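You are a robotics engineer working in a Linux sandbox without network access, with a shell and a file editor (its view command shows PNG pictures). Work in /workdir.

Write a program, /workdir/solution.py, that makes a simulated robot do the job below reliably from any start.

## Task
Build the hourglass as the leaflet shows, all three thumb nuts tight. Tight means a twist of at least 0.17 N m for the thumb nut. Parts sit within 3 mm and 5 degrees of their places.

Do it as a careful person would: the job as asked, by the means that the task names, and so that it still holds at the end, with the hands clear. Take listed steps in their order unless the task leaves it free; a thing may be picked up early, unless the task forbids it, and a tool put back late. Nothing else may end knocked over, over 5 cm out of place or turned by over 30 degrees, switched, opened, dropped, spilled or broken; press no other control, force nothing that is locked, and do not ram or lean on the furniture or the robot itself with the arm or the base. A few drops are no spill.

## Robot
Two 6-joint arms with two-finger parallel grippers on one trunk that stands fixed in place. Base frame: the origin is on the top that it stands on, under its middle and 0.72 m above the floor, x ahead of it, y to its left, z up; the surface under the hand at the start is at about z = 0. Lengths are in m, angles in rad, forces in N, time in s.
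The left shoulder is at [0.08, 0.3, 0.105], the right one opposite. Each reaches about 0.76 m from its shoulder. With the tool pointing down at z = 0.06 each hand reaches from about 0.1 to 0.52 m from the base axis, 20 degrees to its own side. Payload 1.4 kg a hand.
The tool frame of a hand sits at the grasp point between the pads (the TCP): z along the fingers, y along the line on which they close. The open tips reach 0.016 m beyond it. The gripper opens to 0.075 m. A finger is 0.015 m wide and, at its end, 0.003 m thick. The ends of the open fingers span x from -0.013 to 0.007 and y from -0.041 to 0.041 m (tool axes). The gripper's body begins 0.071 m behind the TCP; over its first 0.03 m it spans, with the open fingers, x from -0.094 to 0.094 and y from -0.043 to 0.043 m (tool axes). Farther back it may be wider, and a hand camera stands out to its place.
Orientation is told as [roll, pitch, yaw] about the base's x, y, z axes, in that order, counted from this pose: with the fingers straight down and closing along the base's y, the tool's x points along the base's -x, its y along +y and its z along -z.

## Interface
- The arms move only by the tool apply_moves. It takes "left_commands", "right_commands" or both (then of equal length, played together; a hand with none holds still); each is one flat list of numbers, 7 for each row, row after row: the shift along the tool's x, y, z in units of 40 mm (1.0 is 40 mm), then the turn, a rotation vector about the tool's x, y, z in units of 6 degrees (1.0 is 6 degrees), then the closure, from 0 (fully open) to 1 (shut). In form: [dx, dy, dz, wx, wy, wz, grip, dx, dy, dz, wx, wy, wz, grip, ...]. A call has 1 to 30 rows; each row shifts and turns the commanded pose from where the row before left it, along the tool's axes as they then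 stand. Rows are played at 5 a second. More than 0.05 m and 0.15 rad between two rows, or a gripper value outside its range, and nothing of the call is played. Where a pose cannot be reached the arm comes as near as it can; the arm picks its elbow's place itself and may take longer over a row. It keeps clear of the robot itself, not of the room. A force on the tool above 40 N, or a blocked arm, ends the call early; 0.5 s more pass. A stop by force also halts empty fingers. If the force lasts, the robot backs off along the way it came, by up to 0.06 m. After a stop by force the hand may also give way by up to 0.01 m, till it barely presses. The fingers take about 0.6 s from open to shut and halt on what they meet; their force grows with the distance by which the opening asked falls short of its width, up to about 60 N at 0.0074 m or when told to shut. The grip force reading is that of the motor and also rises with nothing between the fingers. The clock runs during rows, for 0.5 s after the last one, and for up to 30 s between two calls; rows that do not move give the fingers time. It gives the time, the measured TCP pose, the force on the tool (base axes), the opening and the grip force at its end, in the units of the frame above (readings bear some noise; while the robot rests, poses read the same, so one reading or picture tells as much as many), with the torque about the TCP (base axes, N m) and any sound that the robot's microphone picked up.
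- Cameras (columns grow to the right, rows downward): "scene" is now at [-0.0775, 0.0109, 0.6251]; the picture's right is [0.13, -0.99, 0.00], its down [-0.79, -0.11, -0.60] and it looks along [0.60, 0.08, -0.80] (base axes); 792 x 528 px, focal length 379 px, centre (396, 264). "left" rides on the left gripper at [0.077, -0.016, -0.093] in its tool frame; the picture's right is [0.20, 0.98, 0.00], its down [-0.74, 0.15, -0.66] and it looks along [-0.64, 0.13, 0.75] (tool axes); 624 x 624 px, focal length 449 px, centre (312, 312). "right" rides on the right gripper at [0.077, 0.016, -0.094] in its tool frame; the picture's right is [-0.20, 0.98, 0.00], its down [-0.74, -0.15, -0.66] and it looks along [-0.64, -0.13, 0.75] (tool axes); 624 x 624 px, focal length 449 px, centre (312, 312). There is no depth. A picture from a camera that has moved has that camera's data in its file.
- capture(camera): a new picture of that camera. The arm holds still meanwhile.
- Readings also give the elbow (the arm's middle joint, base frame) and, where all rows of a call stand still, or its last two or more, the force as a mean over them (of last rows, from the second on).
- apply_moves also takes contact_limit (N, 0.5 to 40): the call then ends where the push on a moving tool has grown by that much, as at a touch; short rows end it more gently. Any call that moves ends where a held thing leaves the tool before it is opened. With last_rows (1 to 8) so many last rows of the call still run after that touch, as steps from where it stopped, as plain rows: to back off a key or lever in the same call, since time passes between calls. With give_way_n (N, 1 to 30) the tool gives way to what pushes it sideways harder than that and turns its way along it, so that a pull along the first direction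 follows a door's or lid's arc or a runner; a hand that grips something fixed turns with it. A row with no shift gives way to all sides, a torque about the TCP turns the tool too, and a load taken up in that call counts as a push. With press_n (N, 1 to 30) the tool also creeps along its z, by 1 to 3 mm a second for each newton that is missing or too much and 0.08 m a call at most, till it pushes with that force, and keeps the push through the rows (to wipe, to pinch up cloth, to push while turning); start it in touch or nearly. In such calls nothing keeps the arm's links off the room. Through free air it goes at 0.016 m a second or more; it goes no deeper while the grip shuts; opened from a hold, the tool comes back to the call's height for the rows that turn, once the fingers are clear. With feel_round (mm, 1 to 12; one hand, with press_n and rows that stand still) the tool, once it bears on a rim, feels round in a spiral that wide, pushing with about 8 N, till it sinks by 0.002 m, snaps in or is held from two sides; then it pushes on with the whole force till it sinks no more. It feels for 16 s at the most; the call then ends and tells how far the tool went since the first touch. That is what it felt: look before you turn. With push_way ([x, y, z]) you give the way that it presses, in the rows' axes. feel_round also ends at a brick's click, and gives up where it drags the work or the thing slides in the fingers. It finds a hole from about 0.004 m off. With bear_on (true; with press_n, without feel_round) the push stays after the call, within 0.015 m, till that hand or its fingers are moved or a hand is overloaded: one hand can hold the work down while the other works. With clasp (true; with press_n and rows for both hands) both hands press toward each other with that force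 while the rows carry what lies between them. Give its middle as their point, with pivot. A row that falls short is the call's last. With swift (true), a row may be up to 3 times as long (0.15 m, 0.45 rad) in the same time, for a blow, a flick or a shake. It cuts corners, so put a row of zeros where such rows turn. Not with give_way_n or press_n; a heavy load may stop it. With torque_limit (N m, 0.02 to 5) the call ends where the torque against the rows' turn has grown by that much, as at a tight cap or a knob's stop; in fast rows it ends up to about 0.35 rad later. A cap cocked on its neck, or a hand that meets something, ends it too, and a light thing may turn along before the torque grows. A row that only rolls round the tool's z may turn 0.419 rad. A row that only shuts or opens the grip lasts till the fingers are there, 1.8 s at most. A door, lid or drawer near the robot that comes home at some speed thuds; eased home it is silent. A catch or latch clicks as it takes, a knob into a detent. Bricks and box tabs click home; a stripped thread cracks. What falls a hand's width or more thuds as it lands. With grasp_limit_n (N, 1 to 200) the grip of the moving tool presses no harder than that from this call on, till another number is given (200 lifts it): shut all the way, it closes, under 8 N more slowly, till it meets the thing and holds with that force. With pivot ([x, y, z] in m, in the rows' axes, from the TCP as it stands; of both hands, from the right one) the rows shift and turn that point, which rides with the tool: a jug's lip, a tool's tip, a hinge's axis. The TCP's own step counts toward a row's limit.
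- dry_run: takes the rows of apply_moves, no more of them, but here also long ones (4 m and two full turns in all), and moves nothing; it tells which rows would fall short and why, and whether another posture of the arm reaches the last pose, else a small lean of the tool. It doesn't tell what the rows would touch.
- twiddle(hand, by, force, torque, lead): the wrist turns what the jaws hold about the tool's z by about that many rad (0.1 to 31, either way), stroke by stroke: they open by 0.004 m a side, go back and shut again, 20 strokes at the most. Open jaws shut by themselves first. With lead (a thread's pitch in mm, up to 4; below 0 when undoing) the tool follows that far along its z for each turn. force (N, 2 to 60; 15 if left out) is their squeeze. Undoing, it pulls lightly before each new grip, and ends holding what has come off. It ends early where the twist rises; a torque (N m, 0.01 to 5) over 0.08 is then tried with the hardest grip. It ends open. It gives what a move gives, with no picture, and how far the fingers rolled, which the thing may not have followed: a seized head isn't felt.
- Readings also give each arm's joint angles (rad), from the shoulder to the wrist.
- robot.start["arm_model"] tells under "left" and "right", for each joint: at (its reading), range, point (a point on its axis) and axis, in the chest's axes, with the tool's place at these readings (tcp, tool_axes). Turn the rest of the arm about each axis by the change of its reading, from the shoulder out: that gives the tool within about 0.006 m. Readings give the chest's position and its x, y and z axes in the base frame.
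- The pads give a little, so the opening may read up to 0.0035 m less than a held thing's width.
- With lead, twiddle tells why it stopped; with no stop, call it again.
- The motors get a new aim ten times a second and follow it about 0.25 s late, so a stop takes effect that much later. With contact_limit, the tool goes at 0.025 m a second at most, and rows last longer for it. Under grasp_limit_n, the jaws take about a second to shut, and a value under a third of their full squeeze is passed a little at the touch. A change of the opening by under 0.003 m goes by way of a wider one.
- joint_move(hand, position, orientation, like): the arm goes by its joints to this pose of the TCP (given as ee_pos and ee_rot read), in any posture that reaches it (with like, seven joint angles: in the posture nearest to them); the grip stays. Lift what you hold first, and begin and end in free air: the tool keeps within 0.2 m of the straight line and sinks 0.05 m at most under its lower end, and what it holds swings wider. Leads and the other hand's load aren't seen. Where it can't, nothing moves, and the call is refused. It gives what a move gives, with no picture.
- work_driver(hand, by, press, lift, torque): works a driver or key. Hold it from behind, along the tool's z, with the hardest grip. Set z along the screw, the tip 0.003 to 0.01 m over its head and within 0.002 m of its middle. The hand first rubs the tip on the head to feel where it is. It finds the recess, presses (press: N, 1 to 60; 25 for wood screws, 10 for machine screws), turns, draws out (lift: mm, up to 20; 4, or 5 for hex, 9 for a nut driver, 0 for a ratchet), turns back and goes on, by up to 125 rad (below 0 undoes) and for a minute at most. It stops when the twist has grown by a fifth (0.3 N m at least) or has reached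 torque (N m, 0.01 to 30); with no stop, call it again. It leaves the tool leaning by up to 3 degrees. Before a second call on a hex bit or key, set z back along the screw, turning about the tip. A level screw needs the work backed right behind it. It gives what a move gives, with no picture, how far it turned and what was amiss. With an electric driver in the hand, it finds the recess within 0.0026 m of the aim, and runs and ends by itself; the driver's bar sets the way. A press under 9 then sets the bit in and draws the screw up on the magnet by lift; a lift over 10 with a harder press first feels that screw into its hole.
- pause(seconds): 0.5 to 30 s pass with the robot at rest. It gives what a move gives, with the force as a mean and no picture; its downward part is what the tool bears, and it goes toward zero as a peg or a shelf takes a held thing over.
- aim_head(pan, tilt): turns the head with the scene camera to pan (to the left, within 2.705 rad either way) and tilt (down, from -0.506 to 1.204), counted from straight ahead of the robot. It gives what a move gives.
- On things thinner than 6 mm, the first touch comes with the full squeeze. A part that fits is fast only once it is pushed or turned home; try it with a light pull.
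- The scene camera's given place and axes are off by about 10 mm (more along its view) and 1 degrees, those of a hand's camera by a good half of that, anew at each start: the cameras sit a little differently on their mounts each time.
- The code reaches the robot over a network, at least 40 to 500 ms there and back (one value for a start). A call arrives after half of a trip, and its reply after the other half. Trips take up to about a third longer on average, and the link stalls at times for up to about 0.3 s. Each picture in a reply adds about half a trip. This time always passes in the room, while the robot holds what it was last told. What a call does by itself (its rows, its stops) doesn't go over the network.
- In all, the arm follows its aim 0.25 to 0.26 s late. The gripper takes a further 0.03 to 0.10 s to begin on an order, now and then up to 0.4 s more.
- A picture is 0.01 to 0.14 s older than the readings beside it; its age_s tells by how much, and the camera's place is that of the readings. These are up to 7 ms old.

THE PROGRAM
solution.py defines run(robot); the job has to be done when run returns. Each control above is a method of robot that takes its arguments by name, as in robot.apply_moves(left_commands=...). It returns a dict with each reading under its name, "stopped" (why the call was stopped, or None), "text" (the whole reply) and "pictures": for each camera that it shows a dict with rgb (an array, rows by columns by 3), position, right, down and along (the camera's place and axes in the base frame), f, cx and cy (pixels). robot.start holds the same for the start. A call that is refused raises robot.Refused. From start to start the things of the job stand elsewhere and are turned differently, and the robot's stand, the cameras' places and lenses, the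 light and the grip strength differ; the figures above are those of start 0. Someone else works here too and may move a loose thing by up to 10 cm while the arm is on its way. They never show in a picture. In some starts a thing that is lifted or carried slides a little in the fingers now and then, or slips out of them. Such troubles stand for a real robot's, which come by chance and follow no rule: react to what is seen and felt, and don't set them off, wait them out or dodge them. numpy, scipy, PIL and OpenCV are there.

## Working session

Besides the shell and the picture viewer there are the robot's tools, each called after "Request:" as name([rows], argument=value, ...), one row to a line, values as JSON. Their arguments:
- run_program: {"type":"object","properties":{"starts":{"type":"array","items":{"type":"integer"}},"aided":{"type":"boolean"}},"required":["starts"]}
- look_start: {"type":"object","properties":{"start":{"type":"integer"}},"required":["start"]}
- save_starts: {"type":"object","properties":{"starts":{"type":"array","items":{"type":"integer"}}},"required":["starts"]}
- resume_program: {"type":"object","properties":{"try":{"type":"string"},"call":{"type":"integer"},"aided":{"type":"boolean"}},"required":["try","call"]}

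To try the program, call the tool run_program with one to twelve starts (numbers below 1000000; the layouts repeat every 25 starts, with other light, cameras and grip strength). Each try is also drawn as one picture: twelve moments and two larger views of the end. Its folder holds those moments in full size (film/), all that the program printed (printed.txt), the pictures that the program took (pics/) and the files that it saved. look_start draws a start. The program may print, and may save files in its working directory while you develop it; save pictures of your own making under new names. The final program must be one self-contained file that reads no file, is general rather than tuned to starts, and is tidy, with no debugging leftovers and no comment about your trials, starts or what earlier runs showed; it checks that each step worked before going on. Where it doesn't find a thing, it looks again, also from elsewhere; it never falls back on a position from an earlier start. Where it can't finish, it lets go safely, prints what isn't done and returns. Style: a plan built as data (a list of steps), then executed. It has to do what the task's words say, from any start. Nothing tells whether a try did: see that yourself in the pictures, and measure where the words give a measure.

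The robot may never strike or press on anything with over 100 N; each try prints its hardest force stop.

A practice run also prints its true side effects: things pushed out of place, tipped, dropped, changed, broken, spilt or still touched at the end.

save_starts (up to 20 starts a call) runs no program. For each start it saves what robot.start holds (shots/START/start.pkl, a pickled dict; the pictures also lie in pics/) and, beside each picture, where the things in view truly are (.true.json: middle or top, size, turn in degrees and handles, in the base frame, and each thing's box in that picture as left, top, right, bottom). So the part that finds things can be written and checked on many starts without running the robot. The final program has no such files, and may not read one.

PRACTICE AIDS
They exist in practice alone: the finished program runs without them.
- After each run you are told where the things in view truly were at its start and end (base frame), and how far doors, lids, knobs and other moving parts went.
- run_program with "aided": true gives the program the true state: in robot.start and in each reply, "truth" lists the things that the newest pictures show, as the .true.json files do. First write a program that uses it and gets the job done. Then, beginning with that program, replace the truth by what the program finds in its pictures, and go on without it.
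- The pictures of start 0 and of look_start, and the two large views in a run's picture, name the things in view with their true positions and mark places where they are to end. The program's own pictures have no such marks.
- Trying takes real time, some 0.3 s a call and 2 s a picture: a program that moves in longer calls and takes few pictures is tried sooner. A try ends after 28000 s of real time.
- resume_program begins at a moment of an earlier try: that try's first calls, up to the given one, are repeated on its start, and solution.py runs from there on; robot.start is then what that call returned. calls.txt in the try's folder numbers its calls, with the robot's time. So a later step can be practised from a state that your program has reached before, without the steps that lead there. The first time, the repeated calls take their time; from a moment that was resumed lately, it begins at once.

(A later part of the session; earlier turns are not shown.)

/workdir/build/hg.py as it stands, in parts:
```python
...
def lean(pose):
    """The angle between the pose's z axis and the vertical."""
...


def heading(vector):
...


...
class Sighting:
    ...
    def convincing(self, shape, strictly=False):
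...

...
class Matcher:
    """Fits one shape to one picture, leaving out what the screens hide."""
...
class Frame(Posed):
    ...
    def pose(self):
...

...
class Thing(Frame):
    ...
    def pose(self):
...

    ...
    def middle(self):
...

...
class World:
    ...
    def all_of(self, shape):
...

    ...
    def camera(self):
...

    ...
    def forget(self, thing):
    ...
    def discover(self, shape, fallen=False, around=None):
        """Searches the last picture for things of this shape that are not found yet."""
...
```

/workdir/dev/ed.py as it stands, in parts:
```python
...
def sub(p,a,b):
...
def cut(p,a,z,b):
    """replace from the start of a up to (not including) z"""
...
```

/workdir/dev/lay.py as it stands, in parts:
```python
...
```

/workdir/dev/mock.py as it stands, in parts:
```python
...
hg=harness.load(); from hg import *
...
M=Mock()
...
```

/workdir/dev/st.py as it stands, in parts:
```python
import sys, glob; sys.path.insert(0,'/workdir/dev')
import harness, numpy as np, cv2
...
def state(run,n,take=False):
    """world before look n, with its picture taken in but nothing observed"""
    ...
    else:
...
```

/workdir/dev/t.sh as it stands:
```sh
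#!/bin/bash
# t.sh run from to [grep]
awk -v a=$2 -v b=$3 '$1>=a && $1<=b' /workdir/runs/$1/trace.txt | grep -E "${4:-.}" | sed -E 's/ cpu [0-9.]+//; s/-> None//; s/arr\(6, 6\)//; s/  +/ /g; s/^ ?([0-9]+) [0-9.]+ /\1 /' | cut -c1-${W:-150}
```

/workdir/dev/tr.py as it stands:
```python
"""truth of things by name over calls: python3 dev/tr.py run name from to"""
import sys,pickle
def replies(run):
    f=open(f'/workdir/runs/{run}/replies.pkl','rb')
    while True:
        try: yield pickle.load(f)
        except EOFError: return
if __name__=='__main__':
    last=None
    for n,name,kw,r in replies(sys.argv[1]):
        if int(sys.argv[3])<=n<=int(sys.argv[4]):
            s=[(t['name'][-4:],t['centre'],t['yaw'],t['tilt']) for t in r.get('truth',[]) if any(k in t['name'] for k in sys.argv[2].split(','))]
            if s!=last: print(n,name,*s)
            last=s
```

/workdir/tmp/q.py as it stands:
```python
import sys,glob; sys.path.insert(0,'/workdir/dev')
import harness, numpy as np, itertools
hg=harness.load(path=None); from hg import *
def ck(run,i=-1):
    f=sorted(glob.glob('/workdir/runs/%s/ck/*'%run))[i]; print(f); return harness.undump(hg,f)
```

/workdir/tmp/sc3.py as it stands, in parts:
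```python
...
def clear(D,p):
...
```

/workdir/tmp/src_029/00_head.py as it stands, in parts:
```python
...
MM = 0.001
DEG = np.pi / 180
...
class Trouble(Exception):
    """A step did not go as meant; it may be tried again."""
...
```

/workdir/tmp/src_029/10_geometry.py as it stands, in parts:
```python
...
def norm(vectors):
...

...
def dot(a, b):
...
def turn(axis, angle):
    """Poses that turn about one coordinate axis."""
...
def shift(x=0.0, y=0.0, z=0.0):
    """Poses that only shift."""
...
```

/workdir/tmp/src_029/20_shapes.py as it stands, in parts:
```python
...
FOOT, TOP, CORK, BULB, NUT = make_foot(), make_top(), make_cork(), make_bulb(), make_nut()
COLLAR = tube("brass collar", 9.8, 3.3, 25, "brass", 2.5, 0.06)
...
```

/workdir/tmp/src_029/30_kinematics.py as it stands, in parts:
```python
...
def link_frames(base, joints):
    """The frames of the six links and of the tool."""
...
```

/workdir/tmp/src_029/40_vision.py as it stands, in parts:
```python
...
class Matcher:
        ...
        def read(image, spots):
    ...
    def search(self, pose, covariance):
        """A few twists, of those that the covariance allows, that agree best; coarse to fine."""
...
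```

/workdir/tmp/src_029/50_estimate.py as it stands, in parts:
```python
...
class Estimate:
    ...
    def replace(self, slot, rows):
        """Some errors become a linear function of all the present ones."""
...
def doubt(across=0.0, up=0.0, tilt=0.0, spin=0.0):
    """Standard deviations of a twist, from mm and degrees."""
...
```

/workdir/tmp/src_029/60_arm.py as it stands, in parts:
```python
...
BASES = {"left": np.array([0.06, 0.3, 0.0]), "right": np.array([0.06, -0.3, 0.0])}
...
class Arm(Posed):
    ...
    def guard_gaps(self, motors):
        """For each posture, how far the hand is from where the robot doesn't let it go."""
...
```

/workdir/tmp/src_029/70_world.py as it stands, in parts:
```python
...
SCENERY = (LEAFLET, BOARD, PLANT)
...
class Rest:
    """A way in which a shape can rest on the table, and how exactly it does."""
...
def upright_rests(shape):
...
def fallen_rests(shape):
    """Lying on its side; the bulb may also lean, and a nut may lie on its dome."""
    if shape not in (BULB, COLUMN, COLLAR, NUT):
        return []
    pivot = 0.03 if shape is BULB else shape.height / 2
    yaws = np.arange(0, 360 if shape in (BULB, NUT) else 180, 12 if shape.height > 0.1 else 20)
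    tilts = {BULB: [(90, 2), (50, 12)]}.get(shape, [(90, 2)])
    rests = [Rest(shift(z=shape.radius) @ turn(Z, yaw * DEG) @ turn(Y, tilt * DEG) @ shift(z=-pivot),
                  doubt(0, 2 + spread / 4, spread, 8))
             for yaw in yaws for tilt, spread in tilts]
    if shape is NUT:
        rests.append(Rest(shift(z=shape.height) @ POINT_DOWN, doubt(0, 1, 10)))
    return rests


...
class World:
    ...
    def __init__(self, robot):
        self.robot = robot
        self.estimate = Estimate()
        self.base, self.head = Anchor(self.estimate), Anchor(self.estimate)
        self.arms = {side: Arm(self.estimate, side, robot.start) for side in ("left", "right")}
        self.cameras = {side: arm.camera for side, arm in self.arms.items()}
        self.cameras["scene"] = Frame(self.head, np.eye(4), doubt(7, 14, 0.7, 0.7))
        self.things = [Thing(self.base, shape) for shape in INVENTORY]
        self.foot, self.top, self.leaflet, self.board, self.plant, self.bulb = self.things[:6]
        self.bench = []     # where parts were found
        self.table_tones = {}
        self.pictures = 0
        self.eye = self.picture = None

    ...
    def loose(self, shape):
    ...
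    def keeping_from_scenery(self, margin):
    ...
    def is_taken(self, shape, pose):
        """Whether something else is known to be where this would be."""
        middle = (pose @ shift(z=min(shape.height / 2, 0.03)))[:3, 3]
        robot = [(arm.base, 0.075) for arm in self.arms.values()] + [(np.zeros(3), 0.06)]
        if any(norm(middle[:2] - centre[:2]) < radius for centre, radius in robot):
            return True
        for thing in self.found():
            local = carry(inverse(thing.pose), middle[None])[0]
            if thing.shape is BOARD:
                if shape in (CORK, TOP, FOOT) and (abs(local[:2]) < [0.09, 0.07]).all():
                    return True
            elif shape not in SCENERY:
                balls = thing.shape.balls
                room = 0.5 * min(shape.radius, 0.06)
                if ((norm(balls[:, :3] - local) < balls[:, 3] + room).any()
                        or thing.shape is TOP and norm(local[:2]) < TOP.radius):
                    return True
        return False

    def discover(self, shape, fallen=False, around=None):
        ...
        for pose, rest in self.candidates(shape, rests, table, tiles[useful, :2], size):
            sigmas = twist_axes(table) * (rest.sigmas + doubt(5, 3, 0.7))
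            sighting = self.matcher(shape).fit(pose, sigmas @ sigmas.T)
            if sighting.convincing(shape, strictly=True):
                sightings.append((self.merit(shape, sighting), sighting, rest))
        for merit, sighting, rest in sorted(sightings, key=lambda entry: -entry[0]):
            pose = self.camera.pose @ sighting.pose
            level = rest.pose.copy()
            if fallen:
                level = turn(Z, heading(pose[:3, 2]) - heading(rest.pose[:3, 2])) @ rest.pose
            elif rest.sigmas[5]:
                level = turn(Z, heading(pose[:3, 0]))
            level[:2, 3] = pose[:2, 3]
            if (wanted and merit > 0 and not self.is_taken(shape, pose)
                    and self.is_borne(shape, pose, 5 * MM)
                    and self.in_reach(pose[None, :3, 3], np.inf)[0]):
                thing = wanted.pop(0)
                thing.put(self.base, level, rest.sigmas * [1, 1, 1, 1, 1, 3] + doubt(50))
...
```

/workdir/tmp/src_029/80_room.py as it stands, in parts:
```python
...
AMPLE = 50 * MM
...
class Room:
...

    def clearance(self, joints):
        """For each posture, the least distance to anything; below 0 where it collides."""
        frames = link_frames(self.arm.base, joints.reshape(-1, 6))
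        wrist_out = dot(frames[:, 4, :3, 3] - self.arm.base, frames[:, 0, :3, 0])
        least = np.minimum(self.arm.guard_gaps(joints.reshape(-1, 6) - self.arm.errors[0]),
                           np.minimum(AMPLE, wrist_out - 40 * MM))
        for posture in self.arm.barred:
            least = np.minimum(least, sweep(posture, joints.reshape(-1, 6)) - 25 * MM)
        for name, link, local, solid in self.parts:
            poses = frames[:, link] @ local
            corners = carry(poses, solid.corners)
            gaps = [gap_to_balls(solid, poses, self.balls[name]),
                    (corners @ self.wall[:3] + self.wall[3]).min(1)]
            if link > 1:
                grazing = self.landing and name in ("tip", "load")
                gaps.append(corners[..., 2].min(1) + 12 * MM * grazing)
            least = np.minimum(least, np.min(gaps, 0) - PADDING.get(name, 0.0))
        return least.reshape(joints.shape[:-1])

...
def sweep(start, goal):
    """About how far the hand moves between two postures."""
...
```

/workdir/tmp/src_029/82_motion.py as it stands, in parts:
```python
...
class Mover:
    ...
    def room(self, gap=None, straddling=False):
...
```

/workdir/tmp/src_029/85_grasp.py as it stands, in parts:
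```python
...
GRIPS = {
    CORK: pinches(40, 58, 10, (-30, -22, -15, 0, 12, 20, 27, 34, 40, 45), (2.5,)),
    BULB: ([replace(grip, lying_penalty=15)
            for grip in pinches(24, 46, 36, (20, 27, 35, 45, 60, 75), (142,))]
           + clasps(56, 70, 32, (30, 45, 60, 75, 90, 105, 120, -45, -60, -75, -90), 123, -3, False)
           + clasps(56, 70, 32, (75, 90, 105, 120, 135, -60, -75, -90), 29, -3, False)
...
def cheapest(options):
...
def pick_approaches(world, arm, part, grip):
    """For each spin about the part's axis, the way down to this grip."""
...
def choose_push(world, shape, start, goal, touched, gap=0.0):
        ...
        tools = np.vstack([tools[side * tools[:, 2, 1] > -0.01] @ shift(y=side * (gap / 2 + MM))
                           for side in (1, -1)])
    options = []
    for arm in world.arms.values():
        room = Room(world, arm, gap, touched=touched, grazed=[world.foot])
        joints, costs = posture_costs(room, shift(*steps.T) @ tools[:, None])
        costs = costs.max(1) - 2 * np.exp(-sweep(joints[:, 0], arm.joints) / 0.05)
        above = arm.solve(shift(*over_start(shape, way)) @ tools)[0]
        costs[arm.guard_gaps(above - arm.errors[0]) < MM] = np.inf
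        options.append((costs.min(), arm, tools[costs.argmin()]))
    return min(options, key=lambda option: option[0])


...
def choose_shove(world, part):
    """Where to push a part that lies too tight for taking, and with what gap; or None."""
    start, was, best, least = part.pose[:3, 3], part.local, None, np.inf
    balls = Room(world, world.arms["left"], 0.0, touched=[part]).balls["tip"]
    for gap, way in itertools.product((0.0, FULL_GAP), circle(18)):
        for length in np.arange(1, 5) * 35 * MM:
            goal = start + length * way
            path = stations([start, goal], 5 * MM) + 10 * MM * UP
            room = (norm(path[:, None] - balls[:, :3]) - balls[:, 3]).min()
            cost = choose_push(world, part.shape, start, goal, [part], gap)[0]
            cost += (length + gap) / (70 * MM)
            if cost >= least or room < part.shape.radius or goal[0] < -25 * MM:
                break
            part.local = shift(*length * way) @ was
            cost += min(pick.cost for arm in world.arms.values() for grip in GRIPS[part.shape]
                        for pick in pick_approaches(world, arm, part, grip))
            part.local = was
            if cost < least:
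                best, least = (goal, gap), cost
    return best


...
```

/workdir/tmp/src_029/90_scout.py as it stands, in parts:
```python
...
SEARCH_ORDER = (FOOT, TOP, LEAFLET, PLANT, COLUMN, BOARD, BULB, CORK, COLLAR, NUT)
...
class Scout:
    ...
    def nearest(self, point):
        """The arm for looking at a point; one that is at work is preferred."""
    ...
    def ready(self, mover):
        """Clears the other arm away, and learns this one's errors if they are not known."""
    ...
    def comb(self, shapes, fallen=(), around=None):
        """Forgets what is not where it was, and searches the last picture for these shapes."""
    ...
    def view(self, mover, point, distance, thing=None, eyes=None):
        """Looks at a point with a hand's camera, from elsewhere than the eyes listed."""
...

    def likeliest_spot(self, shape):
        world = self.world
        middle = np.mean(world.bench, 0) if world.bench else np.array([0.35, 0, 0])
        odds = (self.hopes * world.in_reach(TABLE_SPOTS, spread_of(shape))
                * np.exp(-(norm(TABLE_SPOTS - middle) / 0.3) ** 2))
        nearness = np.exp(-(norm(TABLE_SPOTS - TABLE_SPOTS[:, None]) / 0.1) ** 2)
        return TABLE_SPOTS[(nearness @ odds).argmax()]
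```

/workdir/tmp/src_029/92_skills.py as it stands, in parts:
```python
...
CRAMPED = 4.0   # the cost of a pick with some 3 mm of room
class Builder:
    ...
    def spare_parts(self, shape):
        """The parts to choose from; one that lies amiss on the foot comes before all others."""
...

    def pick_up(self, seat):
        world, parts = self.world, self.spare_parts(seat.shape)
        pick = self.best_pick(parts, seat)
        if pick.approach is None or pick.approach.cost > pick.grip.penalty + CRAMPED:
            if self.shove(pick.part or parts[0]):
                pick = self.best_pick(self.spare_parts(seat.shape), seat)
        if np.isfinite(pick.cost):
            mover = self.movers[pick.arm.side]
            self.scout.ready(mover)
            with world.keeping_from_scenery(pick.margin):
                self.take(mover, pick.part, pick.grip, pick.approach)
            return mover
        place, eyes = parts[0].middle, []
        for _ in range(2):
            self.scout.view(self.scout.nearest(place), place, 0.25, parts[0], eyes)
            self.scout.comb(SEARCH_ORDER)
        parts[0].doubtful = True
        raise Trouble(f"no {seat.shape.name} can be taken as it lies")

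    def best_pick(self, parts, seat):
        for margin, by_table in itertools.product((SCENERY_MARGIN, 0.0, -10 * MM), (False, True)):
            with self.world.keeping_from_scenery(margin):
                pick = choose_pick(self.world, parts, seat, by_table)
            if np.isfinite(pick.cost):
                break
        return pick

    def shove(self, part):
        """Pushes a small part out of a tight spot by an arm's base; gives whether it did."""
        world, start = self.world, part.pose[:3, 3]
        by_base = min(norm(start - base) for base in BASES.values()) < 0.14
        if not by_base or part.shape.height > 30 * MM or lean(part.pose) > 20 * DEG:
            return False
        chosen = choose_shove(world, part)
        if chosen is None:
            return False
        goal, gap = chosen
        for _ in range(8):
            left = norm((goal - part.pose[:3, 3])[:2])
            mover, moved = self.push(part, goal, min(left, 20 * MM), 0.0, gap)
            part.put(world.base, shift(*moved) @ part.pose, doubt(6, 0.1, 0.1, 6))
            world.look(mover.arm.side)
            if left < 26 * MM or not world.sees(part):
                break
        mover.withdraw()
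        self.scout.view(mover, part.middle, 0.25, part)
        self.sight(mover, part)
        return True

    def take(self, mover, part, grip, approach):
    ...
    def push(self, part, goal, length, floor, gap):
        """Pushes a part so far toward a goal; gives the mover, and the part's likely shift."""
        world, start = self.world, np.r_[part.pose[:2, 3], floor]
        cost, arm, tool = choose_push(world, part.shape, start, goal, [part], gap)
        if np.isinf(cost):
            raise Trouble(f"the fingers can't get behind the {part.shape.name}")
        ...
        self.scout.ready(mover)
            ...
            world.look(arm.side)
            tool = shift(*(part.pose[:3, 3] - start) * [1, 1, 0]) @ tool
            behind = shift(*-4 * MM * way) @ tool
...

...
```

```bash
cd /workdir; W=170 dev/t.sh 029_start107 485 502 | head -44; W=170 dev/t.sh 029_start100 0 720 "PRINT|=== step|forget|discover" | head -24
```

```text
485 look left foot top leaf bulb coll coll nut ring
485 === step 7 put a collar on rod 3
485 clear_doubts collar
485 pick_up collar
485 clear_doubts collar
485 choose_pick World [collar] collar False -> <inf > calls 0
485 choose_pick World [collar] collar True -> <inf > calls 0
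485 choose_pick World [collar] collar False -> <inf > calls 0
485 choose_pick World [collar] collar True -> <inf > calls 0
485 choose_pick World [collar] collar False -> <inf > calls 0
485 choose_pick World [collar] collar True -> <inf > calls 0
485 shove collar
485 push collar [-0.008 -0.183 -0. ] 0.02 0 0.075
486 withdraw calls 1
487 open_to 0.075 calls 1
488 restart calls 1
491 TEXT left hand would fall short: row 15, 16 (row 15: the arm would meet the robot's body; short by 0.005 m and 0.035 rad; no clear posture reaches the last pose from 
491 travel [-1.353 0.653 1.368 1.103 0.384 -1.618] 0.075 -> EXC calls 5
491 PRINT there is no free way for the left arm; trying again
491 recover collar
493 withdraw calls 2
493 === step 7 put a collar on rod 3
493 clear_doubts collar
493 pick_up collar
493 clear_doubts collar
493 choose_pick World [collar] collar False -> <inf > calls 0
493 choose_pick World [collar] collar True -> <inf > calls 0
493 choose_pick World [collar] collar False -> <inf > calls 0
493 choose_pick World [collar] collar True -> <inf > calls 0
493 choose_pick World [collar] collar False -> <inf > calls 0
493 choose_pick World [collar] collar True -> <inf > calls 0
493 shove collar
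493 push collar [-0.008 -0.183 -0. ] 0.02 0 0.075
495 withdraw calls 2
496 TEXT left hand would fall short: row 24, 25 (row 24: the arm would meet the robot's body; short by 0.004 m and 0.017 rad; no clear posture reaches the last pose from 
496 travel [-1.353 0.653 1.368 1.103 0.384 -1.618] 0.075 -> EXC calls 1
496 PRINT there is no free way for the left arm; trying again
496 recover collar
497 withdraw calls 1
497 === step 7 put a collar on rod 3
497 clear_doubts collar
497 pick_up collar
497 clear_doubts collar
497 choose_pick World [collar] collar False -> <inf > calls 0
0 === step 0 lift the hands clear
0 discover foot [369. 189. 92.]
0 discover top [298. -40. 6.]
0 discover leaflet [501. 25. 132.]
4 === step 1 find the parts
6 forget column calls 0
6 discover column [508. 344. 67.] [612. 401. 68.] [622. 407. 67.]
6 discover board [581. 338. 4.]
6 discover bulb [598. 210. 74.]
14 discover ring [159. 249. 6.] [551. 161. 6.]
14 discover collar [132. 68. 13.] [256. 119. 13.] [249. 54. 13.]
14 discover nut [184. 126. 9.] [388. 23. 9.] [505. 97. 9.]
16 discover plant [712. 524. 105.]
21 forget column calls 0
21 discover column [560. 375. 67.]
40 === step 2 lay a cork ring in the foot's recess
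53 forget ring calls 0
93 PRINT a cork ring is nowhere to be seen; trying again
94 === step 2 lay a cork ring in the foot's recess
157 === step 3 stand the bulb in the ring
233 === step 4 put the other cork ring on the bulb
289 PRINT a cork ring is nowhere to be seen; trying again
290 === step 4 put the other cork ring on the bulb
341 PRINT a cork ring is nowhere to be seen; trying again
```

```bash
cd /workdir; sleep 45; tail -qn1 tmp/rp*.txt | cut -c1-150; grep "PRINT\|=== step" runs/029_start109/trace.txt | cut -c1-120 | tail -32 | head -22; sed -n '/def scan/,/^    def [a-z_]*(/p' src/40_vision* | head -60
```

```text
step 4 calls 723 t 1275 cpu 108 retries 9
step 4 calls 445 t 787 cpu 37 retries 9
step 7 calls 523 t 1001 cpu 174 retries 10
   0    0.0 === step 0 lift the hands clear
   4    8.2 === step 1 find the parts
  47   88.4 === step 2 lay a cork ring in the foot's recess
 216  394.9 === step 3 stand the bulb in the ring
 304  532.7 === step 4 put the other cork ring on the bulb
 369  625.7 === step 5 put a collar on rod 1
 424  704.7 === step 6 put a collar on rod 2
 514  833.3 === step 7 put a collar on rod 3
 556  896.0 === step 8 put a column on rod 1
 605  978.3 === step 9 put a column on rod 2
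 702 1120.6 === step 10 put a column on rod 3
 755 1196.9 PRINT   the right arm was stopped: out of reach; trying again
 765 1217.7 === step 10 put a column on rod 3
 816 1300.2 === step 11 put the marble top on
 839 1329.7 PRINT   the left arm was stopped: stopped in row 9 (left hand): the held thing left the tool; the commanded 
 844 1335.9 === step 11 put the marble top on
 905 1423.8 === step 12 screw a thumb nut onto rod 1
1163 1884.3 === step 13 screw a thumb nut onto rod 2
1179 1906.1 PRINT   the left arm was stopped: stopped in row 12 (left hand): the held thing left the tool; the commanded
1184 1912.7 === step 13 screw a thumb nut onto rod 2
1216 1962.4 PRINT   the left arm was stopped: stopped in row 7 (left hand): the held thing left the tool; the commanded 
1221 1969.2 === step 13 screw a thumb nut onto rod 2
    def scan(self, table, rests, tiles, size, level):
        """Slides resting poses over tiles of the table; gives (score, pose, rest), best first."""
        found = []
        tint = self.picture.tint(self.shape.tint)
        reach = size / 2 + self.shape.radius
        block = np.array(list(itertools.product((-reach, reach), (-reach, reach), (0, 0.05))))
        for tile in tiles:
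            corners = carry(table, block + [*tile, 0])
            pixels = self.picture.project(corners).clip(0, self.picture.size).astype(int)
            (left, top), (right, bottom) = pixels.min(0), pixels.max(0)
            if size >= TILE and (tint[top:bottom, left:right] > 0.4).sum() < 12:
                continue
            count = int(size * self.picture.focal / max(corners[:, 2].mean(), 0.2) / level) + 2
            grid = np.array(list(itertools.product(np.linspace(-size, size, count) / 2, repeat=2)))
            moves = shift(*table[:3, :2] @ grid.T)
            for rest in rests:
                pose = table @ shift(*tile) @ rest.pose
                scores = sum(self.agreement(pose, moves, level))
                for _ in range(2):
                    best = scores.argmax()
                    found.append((scores[best], moves[best] @ pose, rest))
                    scores[norm(grid - grid[best]) < 0.02] = -1
        return sorted(found, key=lambda entry: -entry[0])
```

```bash
cd /workdir; cat dev/ed.py; cat > tmp/e1.py <<'E'
import sys; sys.path.insert(0,'/workdir/dev')
from ed import sub
sub('70','''    """Lying on its side; the bulb may also lean, and a nut may lie on its dome."""
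''','''    """Lying on its side; the bulb may lean, a nut lie on its dome, the top on a small part."""
    if shape is TOP:
        return [Rest(shift(z=10 * MM) @ turn(Z, yaw) @ turn(Y, 9 * DEG) @ turn(Z, -yaw) @ rest.pose,
                     rest.sigmas + doubt(0, 4, 4))
                for yaw in np.arange(0, 360, 60) * DEG for rest in upright_rests(TOP)[::2]]
''')
sub('70','''            if fallen:
                level = turn(Z''','''            if fallen and shape is TOP:
                level = pose
            elif fallen:
                level = turn(Z''')
sub('70','''            elif shape not in SCENERY:
                balls = thing.shape.balls''','''            elif shape not in SCENERY and not (shape is TOP and thing.shape.height < 30 * MM):
                balls = thing.shape.balls''')
E
python3 tmp/e1.py; tail -qn1 tmp/rp*.txt | cut -c1-150; W=150 dev/t.sh 029_start104 0 2000 "PRINT|=== step 11" | head; cat dev/st.py
```

```text
import glob
def sub(p,a,b):
    p=glob.glob('/workdir/src/'+p+'*')[0]; s=open(p).read(); assert s.count(a)==1,(p,s.count(a),a); open(p,'w').write(s.replace(a,b))
def cut(p,a,z,b):
    """replace from the start of a up to (not including) z"""
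    p=glob.glob('/workdir/src/'+p+'*')[0]; s=open(p).read(); assert s.count(a)==1,(p,s.count(a),a); i=s.index(a); j=s.index(z,i+1) if z else len(s); open(p,'w').write(s[:i]+b+s[j:])
step 4 calls 723 t 1275 cpu 108 retries 9
step 4 calls 445 t 787 cpu 37 retries 9
step 7 calls 523 t 1001 cpu 174 retries 10
76 PRINT the foot is not where it had been seen; trying again
627 === step 11 put the marble top on
656 PRINT the left arm was stopped: stopped in row 19 (left hand): the held thing left the tool; the commanded pose is now the measured one; trying ag
704 === step 11 put the marble top on
752 PRINT a marble top is nowhere to be seen; trying again
753 === step 11 put the marble top on
import sys, glob; sys.path.insert(0,'/workdir/dev')
import harness, numpy as np, cv2
from tr import replies
hg=harness.load(path=None)
def state(run,n,take=False):
    """world before look n, with its picture taken in but nothing observed"""
    w,eye,shot,things=harness.undump(hg,f'/workdir/runs/{run}/st/{n:04d}.pkl'); shot['rgb']=cv2.imread(f'/workdir/runs/{run}/st/{n:04d}.png')[:,:,::-1].copy()
    if take: w.take_in(eye,shot,things)
    else:
        o=w.observe; w.observe=lambda *a:None; w.take_in(eye,shot,things); del w.observe
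    return w
def truth(run,n):
    T=[]
    for k,name,kw,r in replies(run):
        if k>n: break
        T=r.get('truth',T)
    return T
```

```bash
cd /workdir; W=150 dev/t.sh 029_start104 656 705 "discover|forget|search|PRINT|look" | head -40; cat > tmp/q2.py <<'E'
import sys,glob,time; sys.path.insert(0,'/workdir/dev')
from st import *
from hg import *
run='029_start104'
for f in sorted(glob.glob('/workdir/runs/%s/st/*.pkl'%run)):
    n=int(f[-8:-4])
    if 656<n<704:
        w=state(run,n,True)
        if w.top.found: w.forget(w.top)
        t=time.process_time(); w.discover(TOP,True)
        print(n,w.eye,(w.top.middle.round(3),round(lean(w.top.pose)/DEG,1),round(heading(w.top.pose[:3,0])/DEG)) if w.top.found else None,round(time.process_time()-t,1))
E
python3 tmp/q2.py
```

```text
656 PRINT the left arm was stopped: stopped in row 19 (left hand): the held thing left the tool; the commanded pose is now the measured one; trying ag
656 forget top calls 0
658 search top [0.364 0.436 0.226]
661 look left foot boar bulb colu coll colu coll colu
664 look left foot bulb colu coll colu coll ring
669 look left foot leaf boar plan bulb coll colu coll colu coll
673 look scene leaf boar plan nut !nut colu nut ring
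675 look scene foot leaf boar plan bulb colu coll nut colu coll !nut colu nut ring
675 forget nut calls 0
675 discover nut [217. 308. 9.]
677 look scene foot leaf boar plan bulb colu nut coll nut colu nut ring
678 look left
681 look right leaf boar plan nut
686 look left foot bulb coll colu coll !nut colu ring
689 look left leaf boar
690 look left leaf boar
693 look left foot boar bulb coll colu coll nut colu ring
698 look left leaf
699 look left leaf
704 look left leaf boar plan nut
704 search top
661 left None 0.4
664 left None 0.3
669 left None 0.6
673 scene (array([0.214, 0.303, 0.012]), np.float64(13.1), 29) 0.2
675 scene None 0.2
677 scene None 0.2
678 left None 0.1
681 right None 0.2
686 left None 0.3
689 left None 0.2
690 left None 0.4
693 left None 0.4
698 left None 0.5
699 left None 0.5
```

```bash
cd /workdir; cat > tmp/q2.py <<'E'
import sys,glob,time; sys.path.insert(0,'/workdir/dev')
from st import *
from hg import *
run='029_start104'; ims=[]
fit=Matcher.fit
def f2(s,pose,cov):
    r=fit(s,pose,cov)
    if s.shape is TOP and W:
        P=W[0].camera.pose@r.pose; print('   ',(W[0].camera.pose@pose)[:3,3].round(3),P[:3,3].round(3),round(lean(P)/DEG,1),round(heading(P[:3,0])/DEG)%120,'sup %.2f tint %.2f shown %.2f'%(r.support,r.tint,r.shown),r.convincing(TOP,strictly=True))
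    return r
Matcher.fit=f2
for n in (673,675,686,693):
        W=[]; w=state(run,n,True); W=[w]
        if w.top.found: w.forget(w.top)
        print(n); w.discover(TOP,True)
        ims.append(cv2.resize(cv2.imread('/workdir/runs/%s/st/%04d.png'%(run,n)),(600,500)))
cv2.imwrite('/workdir/tmp/a.png',np.vstack([np.hstack(ims[:2]),np.hstack(ims[2:])]))
E
python3 tmp/q2.py | cut -c1-130; grep -n -A12 "def convincing" src/40*; grep -n -A22 "def make_top" src/20*
```

```text
673
    [0.213 0.303 0.01 ] [0.215 0.302 0.007] 12.5 29 sup 0.70 tint 0.00 shown 0.74 True
675
    [0.212 0.301 0.01 ] [0.213 0.303 0.005] 7.7 40 sup 0.64 tint 0.00 shown 0.89 True
686
    [0.209 0.302 0.01 ] [0.209 0.302 0.006] 3.3 64 sup 0.68 tint 0.00 shown 0.41 False
693
    [0.766 0.201 0.01 ] [0.77  0.199 0.018] 9.6 113 sup 0.62 tint 0.00 shown 0.47 True
    [0.825 0.278 0.01 ] [0.827 0.282 0.015] 14.7 92 sup 0.76 tint 0.00 shown 0.53 True
    [0.798 0.266 0.01 ] [0.799 0.266 0.019] 10.5 111 sup 0.68 tint 0.00 shown 0.42 False
    [0.752 0.194 0.01 ] [0.753 0.196 0.025] 4.8 112 sup 0.47 tint 0.00 shown 0.38 False
    [0.815 0.271 0.01 ] [0.817 0.266 0.019] 3.4 38 sup 0.45 tint 0.00 shown 0.44 False
93:    def convincing(self, shape, strictly=False):
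94-        least_tint = -1 if shape in (FOOT, TOP, BULB) else 0.1
95-        support = self.support + 0.2 * self.tint * (shape is PLANT)
96-        if strictly:
97-            return self.shown > 0.45 and self.tint > least_tint and support > 0.55
98-        enough = self.shown > 0.25 or self.points >= 14 and support > SURE
99-        return enough and (self.tint > least_tint or support > SURE) and support > 0.5
100-
101-    def plausible(self):
102-        """Whether it will do as a glimpse of something that is expected right there."""
103-        return self.points >= 25 and self.support > 0.55
104-
105-    def softened(self, sigmas):
170:def make_top():
171-    shape = Shape("marble top", 12 * MM, 67 * MM, "brass", 6 * MM, 0.45)
172-    shape.lathe([(60, 0), (67, 0), (67, 12), (15.5, 12), (15.5, 10)], tinted=False)
173-    for rod in RODS:
174-        shape.lathe([(5.7, 12), (3.5, 12)], rod)
175-        shape.rim(5.7 * MM, 12 * MM, (0, 1), (0, 1), rod, 3 * MM)
176-    return shape.pillar(67 * MM, 0, 12 * MM)
177-
178-
179-def make_cork():
180-    shape = Shape("cork ring", 12 * MM, 20 * MM, "cork", 4 * MM, 0.003)
181-    shape.lathe([(13, 0), (19.1, 0), (20.1, 1), (20.1, 11), (19.1, 12), (13, 12)])
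182-    shape.crisp |= abs(shape.edges[:, 0, 2] - 6 * MM) > 5.5 * MM
183-    for z, up in ((1, -1), (11, 1)):
184-        shape.rim(13 * MM, z * MM, (0, up), (0, up), (0, 0), shape.spacing)
185-    return shape.pillar(20 * MM, 0, 12 * MM)
186-
187-
188-def make_bulb():
189-    half = [(0, 0), (10.5, 0), (12, 1.2), (12, 11.1), (23.4, 14.1), (27.7, 21.3), (28.2, 34.3),
190-            (23.7, 47), (9.4, 65.3), (3.2, 72.2)]
191-    profile = half + [(radius, 152 - z) for radius, z in half[::-1]]
192-    shape = Shape("glass bulb", 152 * MM, 27.5 * MM, "sand", 4 * MM, 0.15).lathe(profile)
```

View /workdir/tmp/a.png

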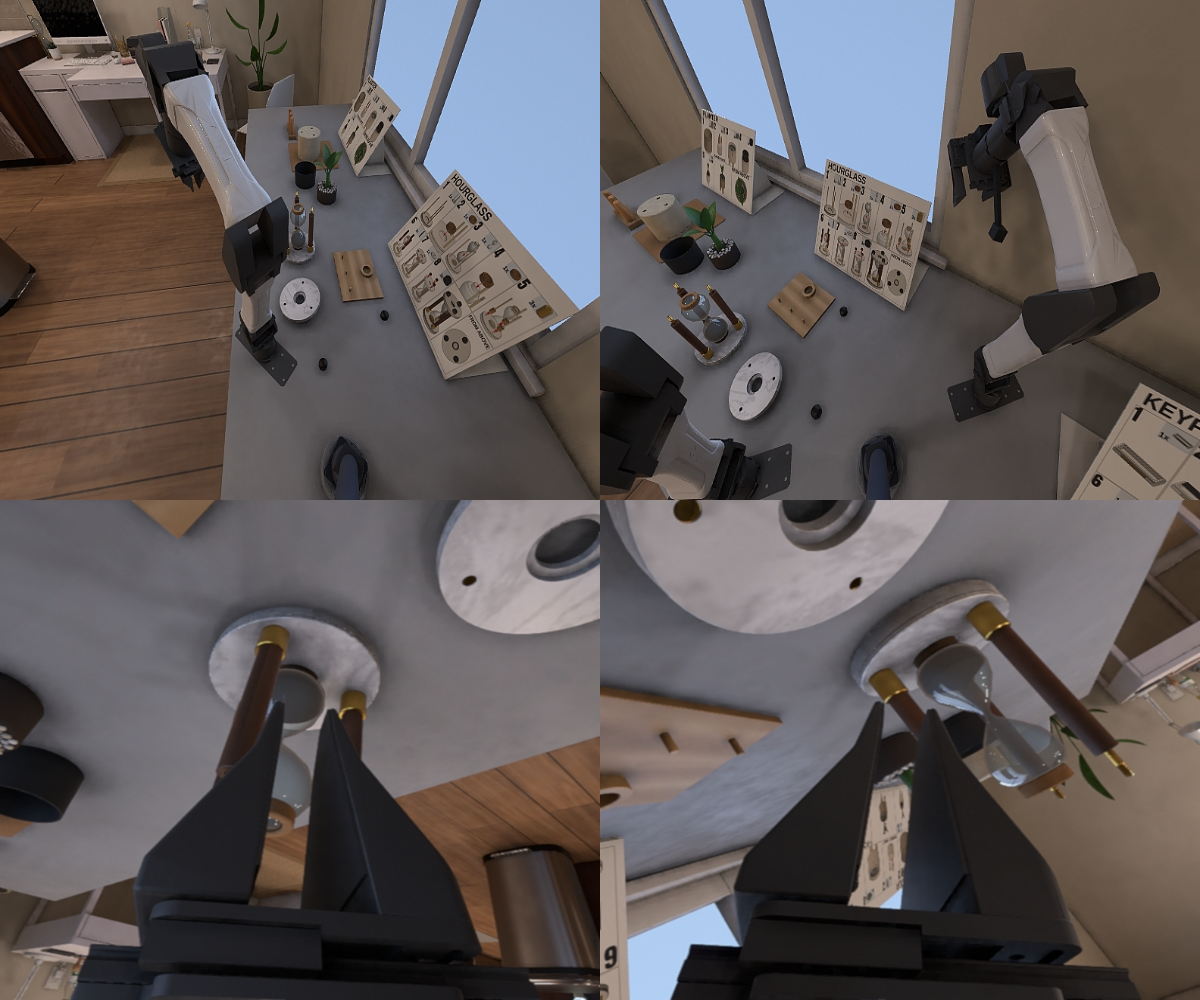

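```bash
cd /workdir; cat > tmp/e1.py <<'E'
import sys; sys.path.insert(0,'/workdir/dev')
from ed import sub
sub('70','''            if sighting.convincing(shape, strictly=True):
                sightings.append''','''            face_down = fallen and shape is TOP and sighting.tint < 0.1
            if sighting.convincing(shape, strictly=True) and not face_down:
                sightings.append''')
E
python3 tmp/e1.py; tail -qn1 tmp/rp*.txt | cut -c1-150;  W=170 dev/t.sh 029_start109 1179 2000 "PRINT|=== step|discover|choose|shove|push|forget" | head -40; cat > tmp/q1.py <<'E'
exec(open('/workdir/tmp/q.py').read())
import time
b,k,n=ck('029_start109'); w=b.world
p=w.loose(NUT)[0]; print(p.pose.round(3))
for arm in w.arms.values(): print(arm.base,[(round(c,1),i) for i,g in enumerate(GRIPS[NUT]) if (c:=cheapest(pick_approaches(w,arm,p,g)).cost)<99])
E
python3 tmp/q1.py
```

```text
step 4 calls 723 t 1275 cpu 108 retries 9
step 4 calls 445 t 787 cpu 37 retries 9
step 7 calls 523 t 1001 cpu 174 retries 10
1179 PRINT the left arm was stopped: stopped in row 12 (left hand): the held thing left the tool; the commanded pose is now the measured one; trying again
1179 forget nut calls 0
1184 discover nut [241. 3. 9.]
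1184 === step 13 screw a thumb nut onto rod 2
1198 choose_pick World [nut,nut] nut False -> <0.8 left [202. 288. 9.] tilt 27> calls 0
1216 PRINT the left arm was stopped: stopped in row 7 (left hand): the held thing left the tool; the commanded pose is now the measured one; trying again
1216 forget nut calls 0
1221 discover nut True None [728. 527. 12.]
1221 === step 13 screw a thumb nut onto rod 2
1239 choose_pick World [nut,nut] nut False -> <5.4 right [242. 8. 13.] tilt 75> calls 0
1435 choose_stroke World nut -> [left,Grip,arr(27,)] calls 0
1581 === step 14 screw a thumb nut onto rod 3
1581 choose_pick World [nut] nut False -> <inf > calls 0
1581 choose_pick World [nut] nut True -> <inf > calls 0
1581 choose_pick World [nut] nut False -> <inf > calls 0
1581 choose_pick World [nut] nut True -> <inf > calls 0
1581 choose_pick World [nut] nut False -> <inf > calls 0
1581 choose_pick World [nut] nut True -> <inf > calls 0
1581 shove nut
1589 PRINT no thumb nut can be taken as it lies; trying again
1590 === step 14 screw a thumb nut onto rod 3
1608 choose_pick World [nut] nut False -> <inf > calls 0
1608 choose_pick World [nut] nut True -> <inf > calls 0
1608 choose_pick World [nut] nut False -> <inf > calls 0
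1608 choose_pick World [nut] nut True -> <inf > calls 0
1608 choose_pick World [nut] nut False -> <inf > calls 0
1608 choose_pick World [nut] nut True -> <inf > calls 0
1608 shove nut
1616 PRINT no thumb nut can be taken as it lies; trying again
1617 === step 14 screw a thumb nut onto rod 3
1635 choose_pick World [nut] nut False -> <inf > calls 0
1635 choose_pick World [nut] nut True -> <inf > calls 0
1635 choose_pick World [nut] nut False -> <inf > calls 0
1635 choose_pick World [nut] nut True -> <inf > calls 0
1635 choose_pick World [nut] nut False -> <inf > calls 0
1635 choose_pick World [nut] nut True -> <inf > calls 0
1635 shove nut
1643 PRINT no thumb nut can be taken as it lies; trying again
1644 === step 14 screw a thumb nut onto rod 3
1663 choose_pick World [nut] nut False -> <inf > calls 0
/workdir/runs/029_start109/ck/1726_14.pkl
[[-0.945 -0.019  0.327  0.731]
 [ 0.09   0.945  0.315  0.51 ]
 [-0.315  0.327 -0.891  0.018]
 [ 0.     0.     0.     1.   ]]
[0.06 0.3  0.  ] []
[ 0.06 -0.3   0.  ] []
```

```bash
cd /workdir; cat > tmp/e1.py <<'E'
import sys; sys.path.insert(0,'/workdir/dev')
from ed import sub,cut
cut('92','    def pick_up(self, seat):','    def best_pick','''    def pick_up(self, seat):
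        world, shape = self.world, seat.shape
        pick = self.best_pick(self.spare_parts(shape), seat)
        if np.isinf(pick.cost):
            self.scout.reconsider(self.spare_parts(shape)[0])
            pick = self.best_pick(self.spare_parts(shape), seat)
        if np.isinf(pick.cost) or self.is_cramped(pick):
            if self.shove(pick.part or self.spare_parts(shape)[0]):
                pick = self.best_pick(self.spare_parts(shape), seat)
        if np.isinf(pick.cost):
            raise Trouble(f"no {shape.name} can be taken as it lies")
        mover = self.movers[pick.arm.side]
        self.scout.ready(mover)
        with world.keeping_from_scenery(pick.margin):
            self.take(mover, pick.part, pick.grip, pick.approach)
        return mover

    @staticmethod
    def is_cramped(pick):
        """Whether the part lies so near an arm's base that the hand has hardly room."""
        return (min(norm(pick.part.middle - base) for base in BASES.values()) < 0.14
                and pick.approach.cost > pick.grip.penalty + CRAMPED
                and lean(pick.part.pose) < 20 * DEG)

''')
cut('92','''        """Pushes a small part out of a tight spot by''','''        chosen = choose_shove''','''        """Pushes a small part on the table out of a tight spot; gives whether it did."""
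        world = self.world
        if part.shape not in (CORK, COLLAR, NUT) or part.parent is not world.base:
            return False
''')
sub('92','''            left = norm((goal - part.pose[:3, 3])[:2])''','''            left = norm((goal - part.middle)[:2])''')
sub('92','np.r_[part.pose[:2, 3], floor]','np.r_[part.middle[:2], floor]')
sub('92','''shift(*(part.pose[:3, 3] - start) * [1, 1, 0]) @ tool''','''shift(*(part.middle - start) * [1, 1, 0]) @ tool''')
sub('85','start, was, best, least = part.pose[:3, 3], part.local','start, was, best, least = part.middle * [1, 1, 0], part.local')
sub('85','''        costs[arm.guard_gaps(above - arm.errors[0]) < MM] = np.inf''','''        costs[room.self_clearance(above) < MM] = np.inf''')
cut('80','    def clearance(self, joints):','''        for name, link, local, solid in self.parts:''','''    def self_clearance(self, joints):
        """For each posture, how far it is from one that the robot would refuse."""
        least = self.arm.guard_gaps(joints - self.arm.errors[0])
        for posture in self.arm.barred:
            least = np.minimum(least, sweep(posture, joints) - 25 * MM)
        return least

    def clearance(self, joints):
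        """For each posture, the least distance to anything; below 0 where it collides."""
        frames = link_frames(self.arm.base, joints.reshape(-1, 6))
        wrist_out = dot(frames[:, 4, :3, 3] - self.arm.base, frames[:, 0, :3, 0])
        least = np.minimum(self.self_clearance(joints.reshape(-1, 6)),
                           np.minimum(AMPLE, wrist_out - 40 * MM))
''')
sub('90','''    def likeliest_spot(self''','''    def reconsider(self, part):
        """Looks anew at a part that can't be taken; it may be something else that looks like one."""
        world, place, eyes = self.world, part.middle, []
        for _ in range(2):
            self.view(self.nearest(place), place, 0.25, part, eyes)
            self.comb(SEARCH_ORDER)
        part.doubtful = True
        if part.found and part.parent is world.base:
            place = part.middle
            world.forget(part)
            world.lookalikes.append(place)
            try:
                self.search(part.shape)
            except Trouble:
                world.lookalikes.pop()
                self.search(part.shape, place)

    def likeliest_spot(self''')
sub('70','''        self.table_tones = {}''','''        self.lookalikes = []    # where something was mistaken for a part
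        self.table_tones = {}''')
sub('70','''        self.bench = []     # where''','''        self.bench = []         # where''')
sub('70','''        robot = [(arm.base, 0.075) for arm in self.arms.values()] + [(np.zeros(3), 0.06)]
        if any(norm(middle[:2] - centre[:2]) < radius for centre, radius in robot):''','''        barred = [(arm.base, 0.075) for arm in self.arms.values()] + [(np.zeros(3), 0.06)]
        barred += [(place, 0.04) for place in self.lookalikes]
        if any(norm(middle[:2] - centre[:2]) < radius for centre, radius in barred):''')
E
python3 tmp/e1.py; sed -n '120,200p' dev/mock.py; tail -qn1 tmp/rp*.txt | cut -c1-150
```

```text
hg.Picture.__init__=pic; hg.World.learn_table_tone=lambda s:None
def aligned(t,pose):
    P=inverse(M.eye)@t.pose; per={FOOT:120*DEG,TOP:120*DEG,BOARD:np.pi,LEAFLET:2*np.pi}.get(t.shape); a=heading((inverse(P)@pose)[:3,0])
    return P@turn(Z,a if per is None else per*round(a/per))
def fit(s,pose,cov):
    if len(s.outline(pose)[0])<8: return Sighting(pose)
    C=[inverse(M.hand.cam)] if s.shape is OPEN_FINGERS else [aligned(t,pose) for t in M.things if t.shape is (NUT if s.shape is MARKED_NUT else s.shape)]
    miss=Sighting(pose,s.outline(pose)[3],.1,0)
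    if not C: return miss
    P=min(C,key=lambda P:norm((P-pose)[:3,3])); e=twist_to(P,pose)
    if e@np.linalg.solve(cov+np.diag(doubt(1,1,1,1)**2),e)>30: return miss
    pts,ac,b,shown=s.outline(P)
    if len(pts)<8: return Sighting(pose)
    R=s.sensitivity(P,pts,ac); w=np.minimum(1,s.shape.spacing*s.picture.focal/pts[:,2]/4)/.36; w*=min(1,130/w.sum()); I=R.T@(w[:,None]*R)
    return Sighting(P,shown,.85,.5,len(pts),I,.5*R.T@(np.sqrt(w)*rng.normal(size=len(w))),pts.mean(0))
hg.Matcher.fit=fit
def cand(s,shape,rests,table,tiles,size):
    out=[]
    for t in M.things:
        if t.shape is shape and len(tiles) and norm(tiles-t.pose[:2,3]).min()<size and not any(m.held is t for m in M.arms.values()):
            r=min(rests,key=lambda r:norm(r.pose[:3,2]-t.pose[:3,2]))
            if norm(r.pose[:3,2]-t.pose[:3,2])<.4 and t.pose[2,3]<.04: out.append((inverse(M.eye)@t.pose,r))
    return out
hg.World.candidates=cand
def dot_(s):
    for t in M.things:
        miss=[n for n in s.all_of(NUT) if n.local is None]
        if t.shape is NUT and t.pose[2,3]>.15 and miss and s.sees(s.top) and not any(n.found and norm(n.pose[:3,3]-t.pose[:3,3])<.03 for n in s.all_of(NUT)):
            mid=(s.camera.pose@inverse(M.eye)@t.pose@shift(z=.009))[:3,3]; S=s.try_rests(miss[0],mid,nut_rests(True),NUT); b=np.argmax([x.support for x in S]); s.lay(miss[0],nut_rests(True)[b],S[b]); spy_log('MOCK on top',S[b].support)
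hg.World.discover_on_top=dot_
MODE=os.environ.get('NUT'); nut0=next(t for t in M.things if t.shape is NUT)
if MODE=='inv':
    for t in M.things:
        if t.shape is NUT: t.pose=t.pose@shift(z=.018)@POINT_DOWN
if MODE in('top','hole'):
    odrop=Mock.drop; done=[]
    def drop(s,t):
        odrop(s,t)
        if t.shape is NUT and not done:
            done.append(1); t.on=None; c=s.foot.pose[:3,3]; r=unit((t.pose[:3,3]-c)*[1,1,0])
            t.pose=shift(*c+(turn(Z,.3)[:3,:3]@r*.037+UP*.185 if MODE=='top' else UP*.178))@turn(Z,rng.uniform(0,6.28))@turn(Y,np.pi/2)@shift(z=-.009)
    Mock.drop=drop
hg.TRIES=4
harness.run(M,hg,pics=False,steps=eval(sys.argv[2]) if len(sys.argv)>2 else None)
step 4 calls 723 t 1275 cpu 108 retries 9
step 4 calls 445 t 787 cpu 37 retries 9
step 11 calls 1135 t 1878 cpu 184 retries 9
step 7 calls 523 t 1001 cpu 174 retries 10
step 14 calls 1808 t 3103 cpu 174 retries 12
```

```bash
cd /workdir; cat > tmp/e1.py <<'E'
import sys; sys.path.insert(0,'/workdir/dev')
from ed import sub,cut
sub('90','''            place = part.middle
            world.forget(part)
            world.lookalikes.append(place)
''','''            world.lookalikes.append(part.middle)
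            world.forget(part)
''')
sub('90','''                world.lookalikes.pop()
''','''                place = min(world.lookalikes, key=lambda spot: norm(spot - world.foot.middle))
                world.lookalikes.clear()
''')
s=open('/workdir/dev/mock.py').read()
s=s.replace("hg.TRIES=4","""if os.environ.get('MOVE'):
    sh,i,x,y=os.environ['MOVE'].split(); t=[t for t in M.things if t.shape is eval(sh)][int(i)]; t.pose[:2,3]=float(x),float(y)
hg.TRIES=4""")
open('/workdir/dev/mock.py','w').write(s)
E
python3 tmp/e1.py; W=190 dev/t.sh 029_start103 48 319 "push|locate|PRINT|release|bring" | head -60
```

```text
66 bring left ring
75 release left ring
78 locate ring
79 push_ring ring [0.406 0.132 0.013]
79 push ring [0.406 0.132 0.013] 0.021 0.018 0
98 locate ring
108 push_ring ring [0.406 0.132 0.013]
108 push ring [0.406 0.132 0.013] 0.021 0.018 0
124 locate ring
135 push_ring ring [0.406 0.132 0.013]
135 push ring [0.406 0.132 0.013] 0.021 0.018 0
152 locate ring
162 push_ring ring [0.406 0.132 0.013]
162 push ring [0.406 0.132 0.013] 0.021 0.018 0
179 locate ring
191 push_ring ring [0.406 0.133 0.013]
191 push ring [0.406 0.133 0.013] 0.02017 0.018 0
213 locate ring
224 push_ring ring [0.406 0.133 0.013]
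224 push ring [0.406 0.133 0.013] 0.01877 0.018 0
240 locate ring
250 push_ring ring [0.406 0.133 0.013]
250 push ring [0.406 0.133 0.013] 0.005614 0.018 0
267 locate ring
277 push_ring ring [0.406 0.133 0.013]
277 push ring [0.406 0.133 0.013] 0.006179 0.018 0
294 PRINT the cork ring doesn't drop into the recess; trying again
297 locate ring
306 push_ring ring [0.406 0.134 0.013]
306 push ring [0.406 0.134 0.013] 0.005357 0.018 0
318 locate ring
```

```bash
cd /workdir; (MOVE="CORK 1 0.629 0.425" python3 dev/mock.py 3 "[0,1,2,3,4]" > tmp/m1.txt 2>&1 &); W=170 dev/t.sh 029_start103 79 135 | head -50; python3 - <<'E'
import sys; sys.path.insert(0,'/workdir/dev')
from st import *
from hg import *
import glob
run='029_start103'
for f in sorted(glob.glob('/workdir/runs/%s/st/*.pkl'%run)):
    n=int(f[-8:-4])
    if n in (79,108,135,162,191,224,250,277,306,319):
        w=state(run,n,True); r=[c for c in w.all_of(CORK) if c.parent is w.foot][0]
        print(n,(r.local[:3,3]*1000).round(1),round(lean(r.local)/DEG,1))
E
```

```text
79 look left foot top coll nut ring
79 push_ring ring [0.406 0.132 0.013]
79 push ring [0.406 0.132 0.013] 0.021 0.018 0
83 travel [ 1.43 -0.22 1.2 1.5 0. 0. ] calls 4
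84 withdraw calls 1
85 open_to 0 calls 1
89 travel [ 0.608 0.333 1.994 0.079 -0.305 1.076] 0 calls 5
90 look right foot boar colu ring
92 glide P[388.7 43.1 35.3] 0.007 calls 2
94 settle P[388.7 43.1 34.3] [0.389 0.043 0.034] -> True calls 2
96 glide P[394.3 67.5 34.3] 0.0035 calls 2
98 glide P[388.9 53.4 30.8] 0.007 calls 2
98 locate ring
99 look left
99 view left [0.396 0.091 0.024] 0.2 ring [[0.099 0.42 0.357]]
101 withdraw 0 calls 2
105 travel [-1.43 -0.22 1.2 1.5 0. 0. ] calls 6
107 travel [-0.763 -0.032 1.529 1.304 -0.181 -1.867] None calls 2
108 look left foot leaf boar bulb coll nut nut ring ring
108 push_ring ring [0.406 0.132 0.013]
108 push ring [0.406 0.132 0.013] 0.021 0.018 0
110 travel [ 1.43 -0.22 1.2 1.5 0. 0. ] calls 2
111 withdraw calls 1
115 travel [ 0.615 0.35 1.97 0.084 -0.3 1.081] 0 calls 4
116 look right foot boar colu ring
118 glide P[391.6 48.6 35.3] 0.007 calls 2
120 settle P[391.6 48.6 34.3] [0.392 0.049 0.034] -> True calls 2
122 glide P[396.7 73. 34.3] 0.0035 calls 2
124 glide P[392.8 55. 32.1] 0.007 calls 2
124 locate ring
125 look left
125 view left [0.398 0.093 0.024] 0.2 ring [[0.098 0.422 0.356]]
127 withdraw 0 calls 2
128 restart calls 1
132 travel [-1.43 -0.22 1.2 1.5 0. 0. ] calls 7
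134 travel [-0.754 -0.034 1.531 1.302 -0.178 -1.857] None calls 2
135 look left foot leaf boar bulb coll nut nut ring ring
135 push_ring ring [0.406 0.132 0.013]
135 push ring [0.406 0.132 0.013] 0.021 0.018 0
79 [-52.7   2.3  20.2] 0.6
108 [-46.8   1.1  18.2] 0.1
135 [-44.    0.7  18.3] 0.1
162 [-43.9   0.6  18.3] 0.1
191 [-32.2   0.3  18.3] 0.1
224 [-14.8   0.2  18.4] 0.0
250 [-1.4  0.7 15.3] 9.4
277 [-1.8  1.3 16.5] 10.6
306 [-0.   1.4 18.5] 1.0
319 [-0.2 -0.1 14.2] 1.3
```

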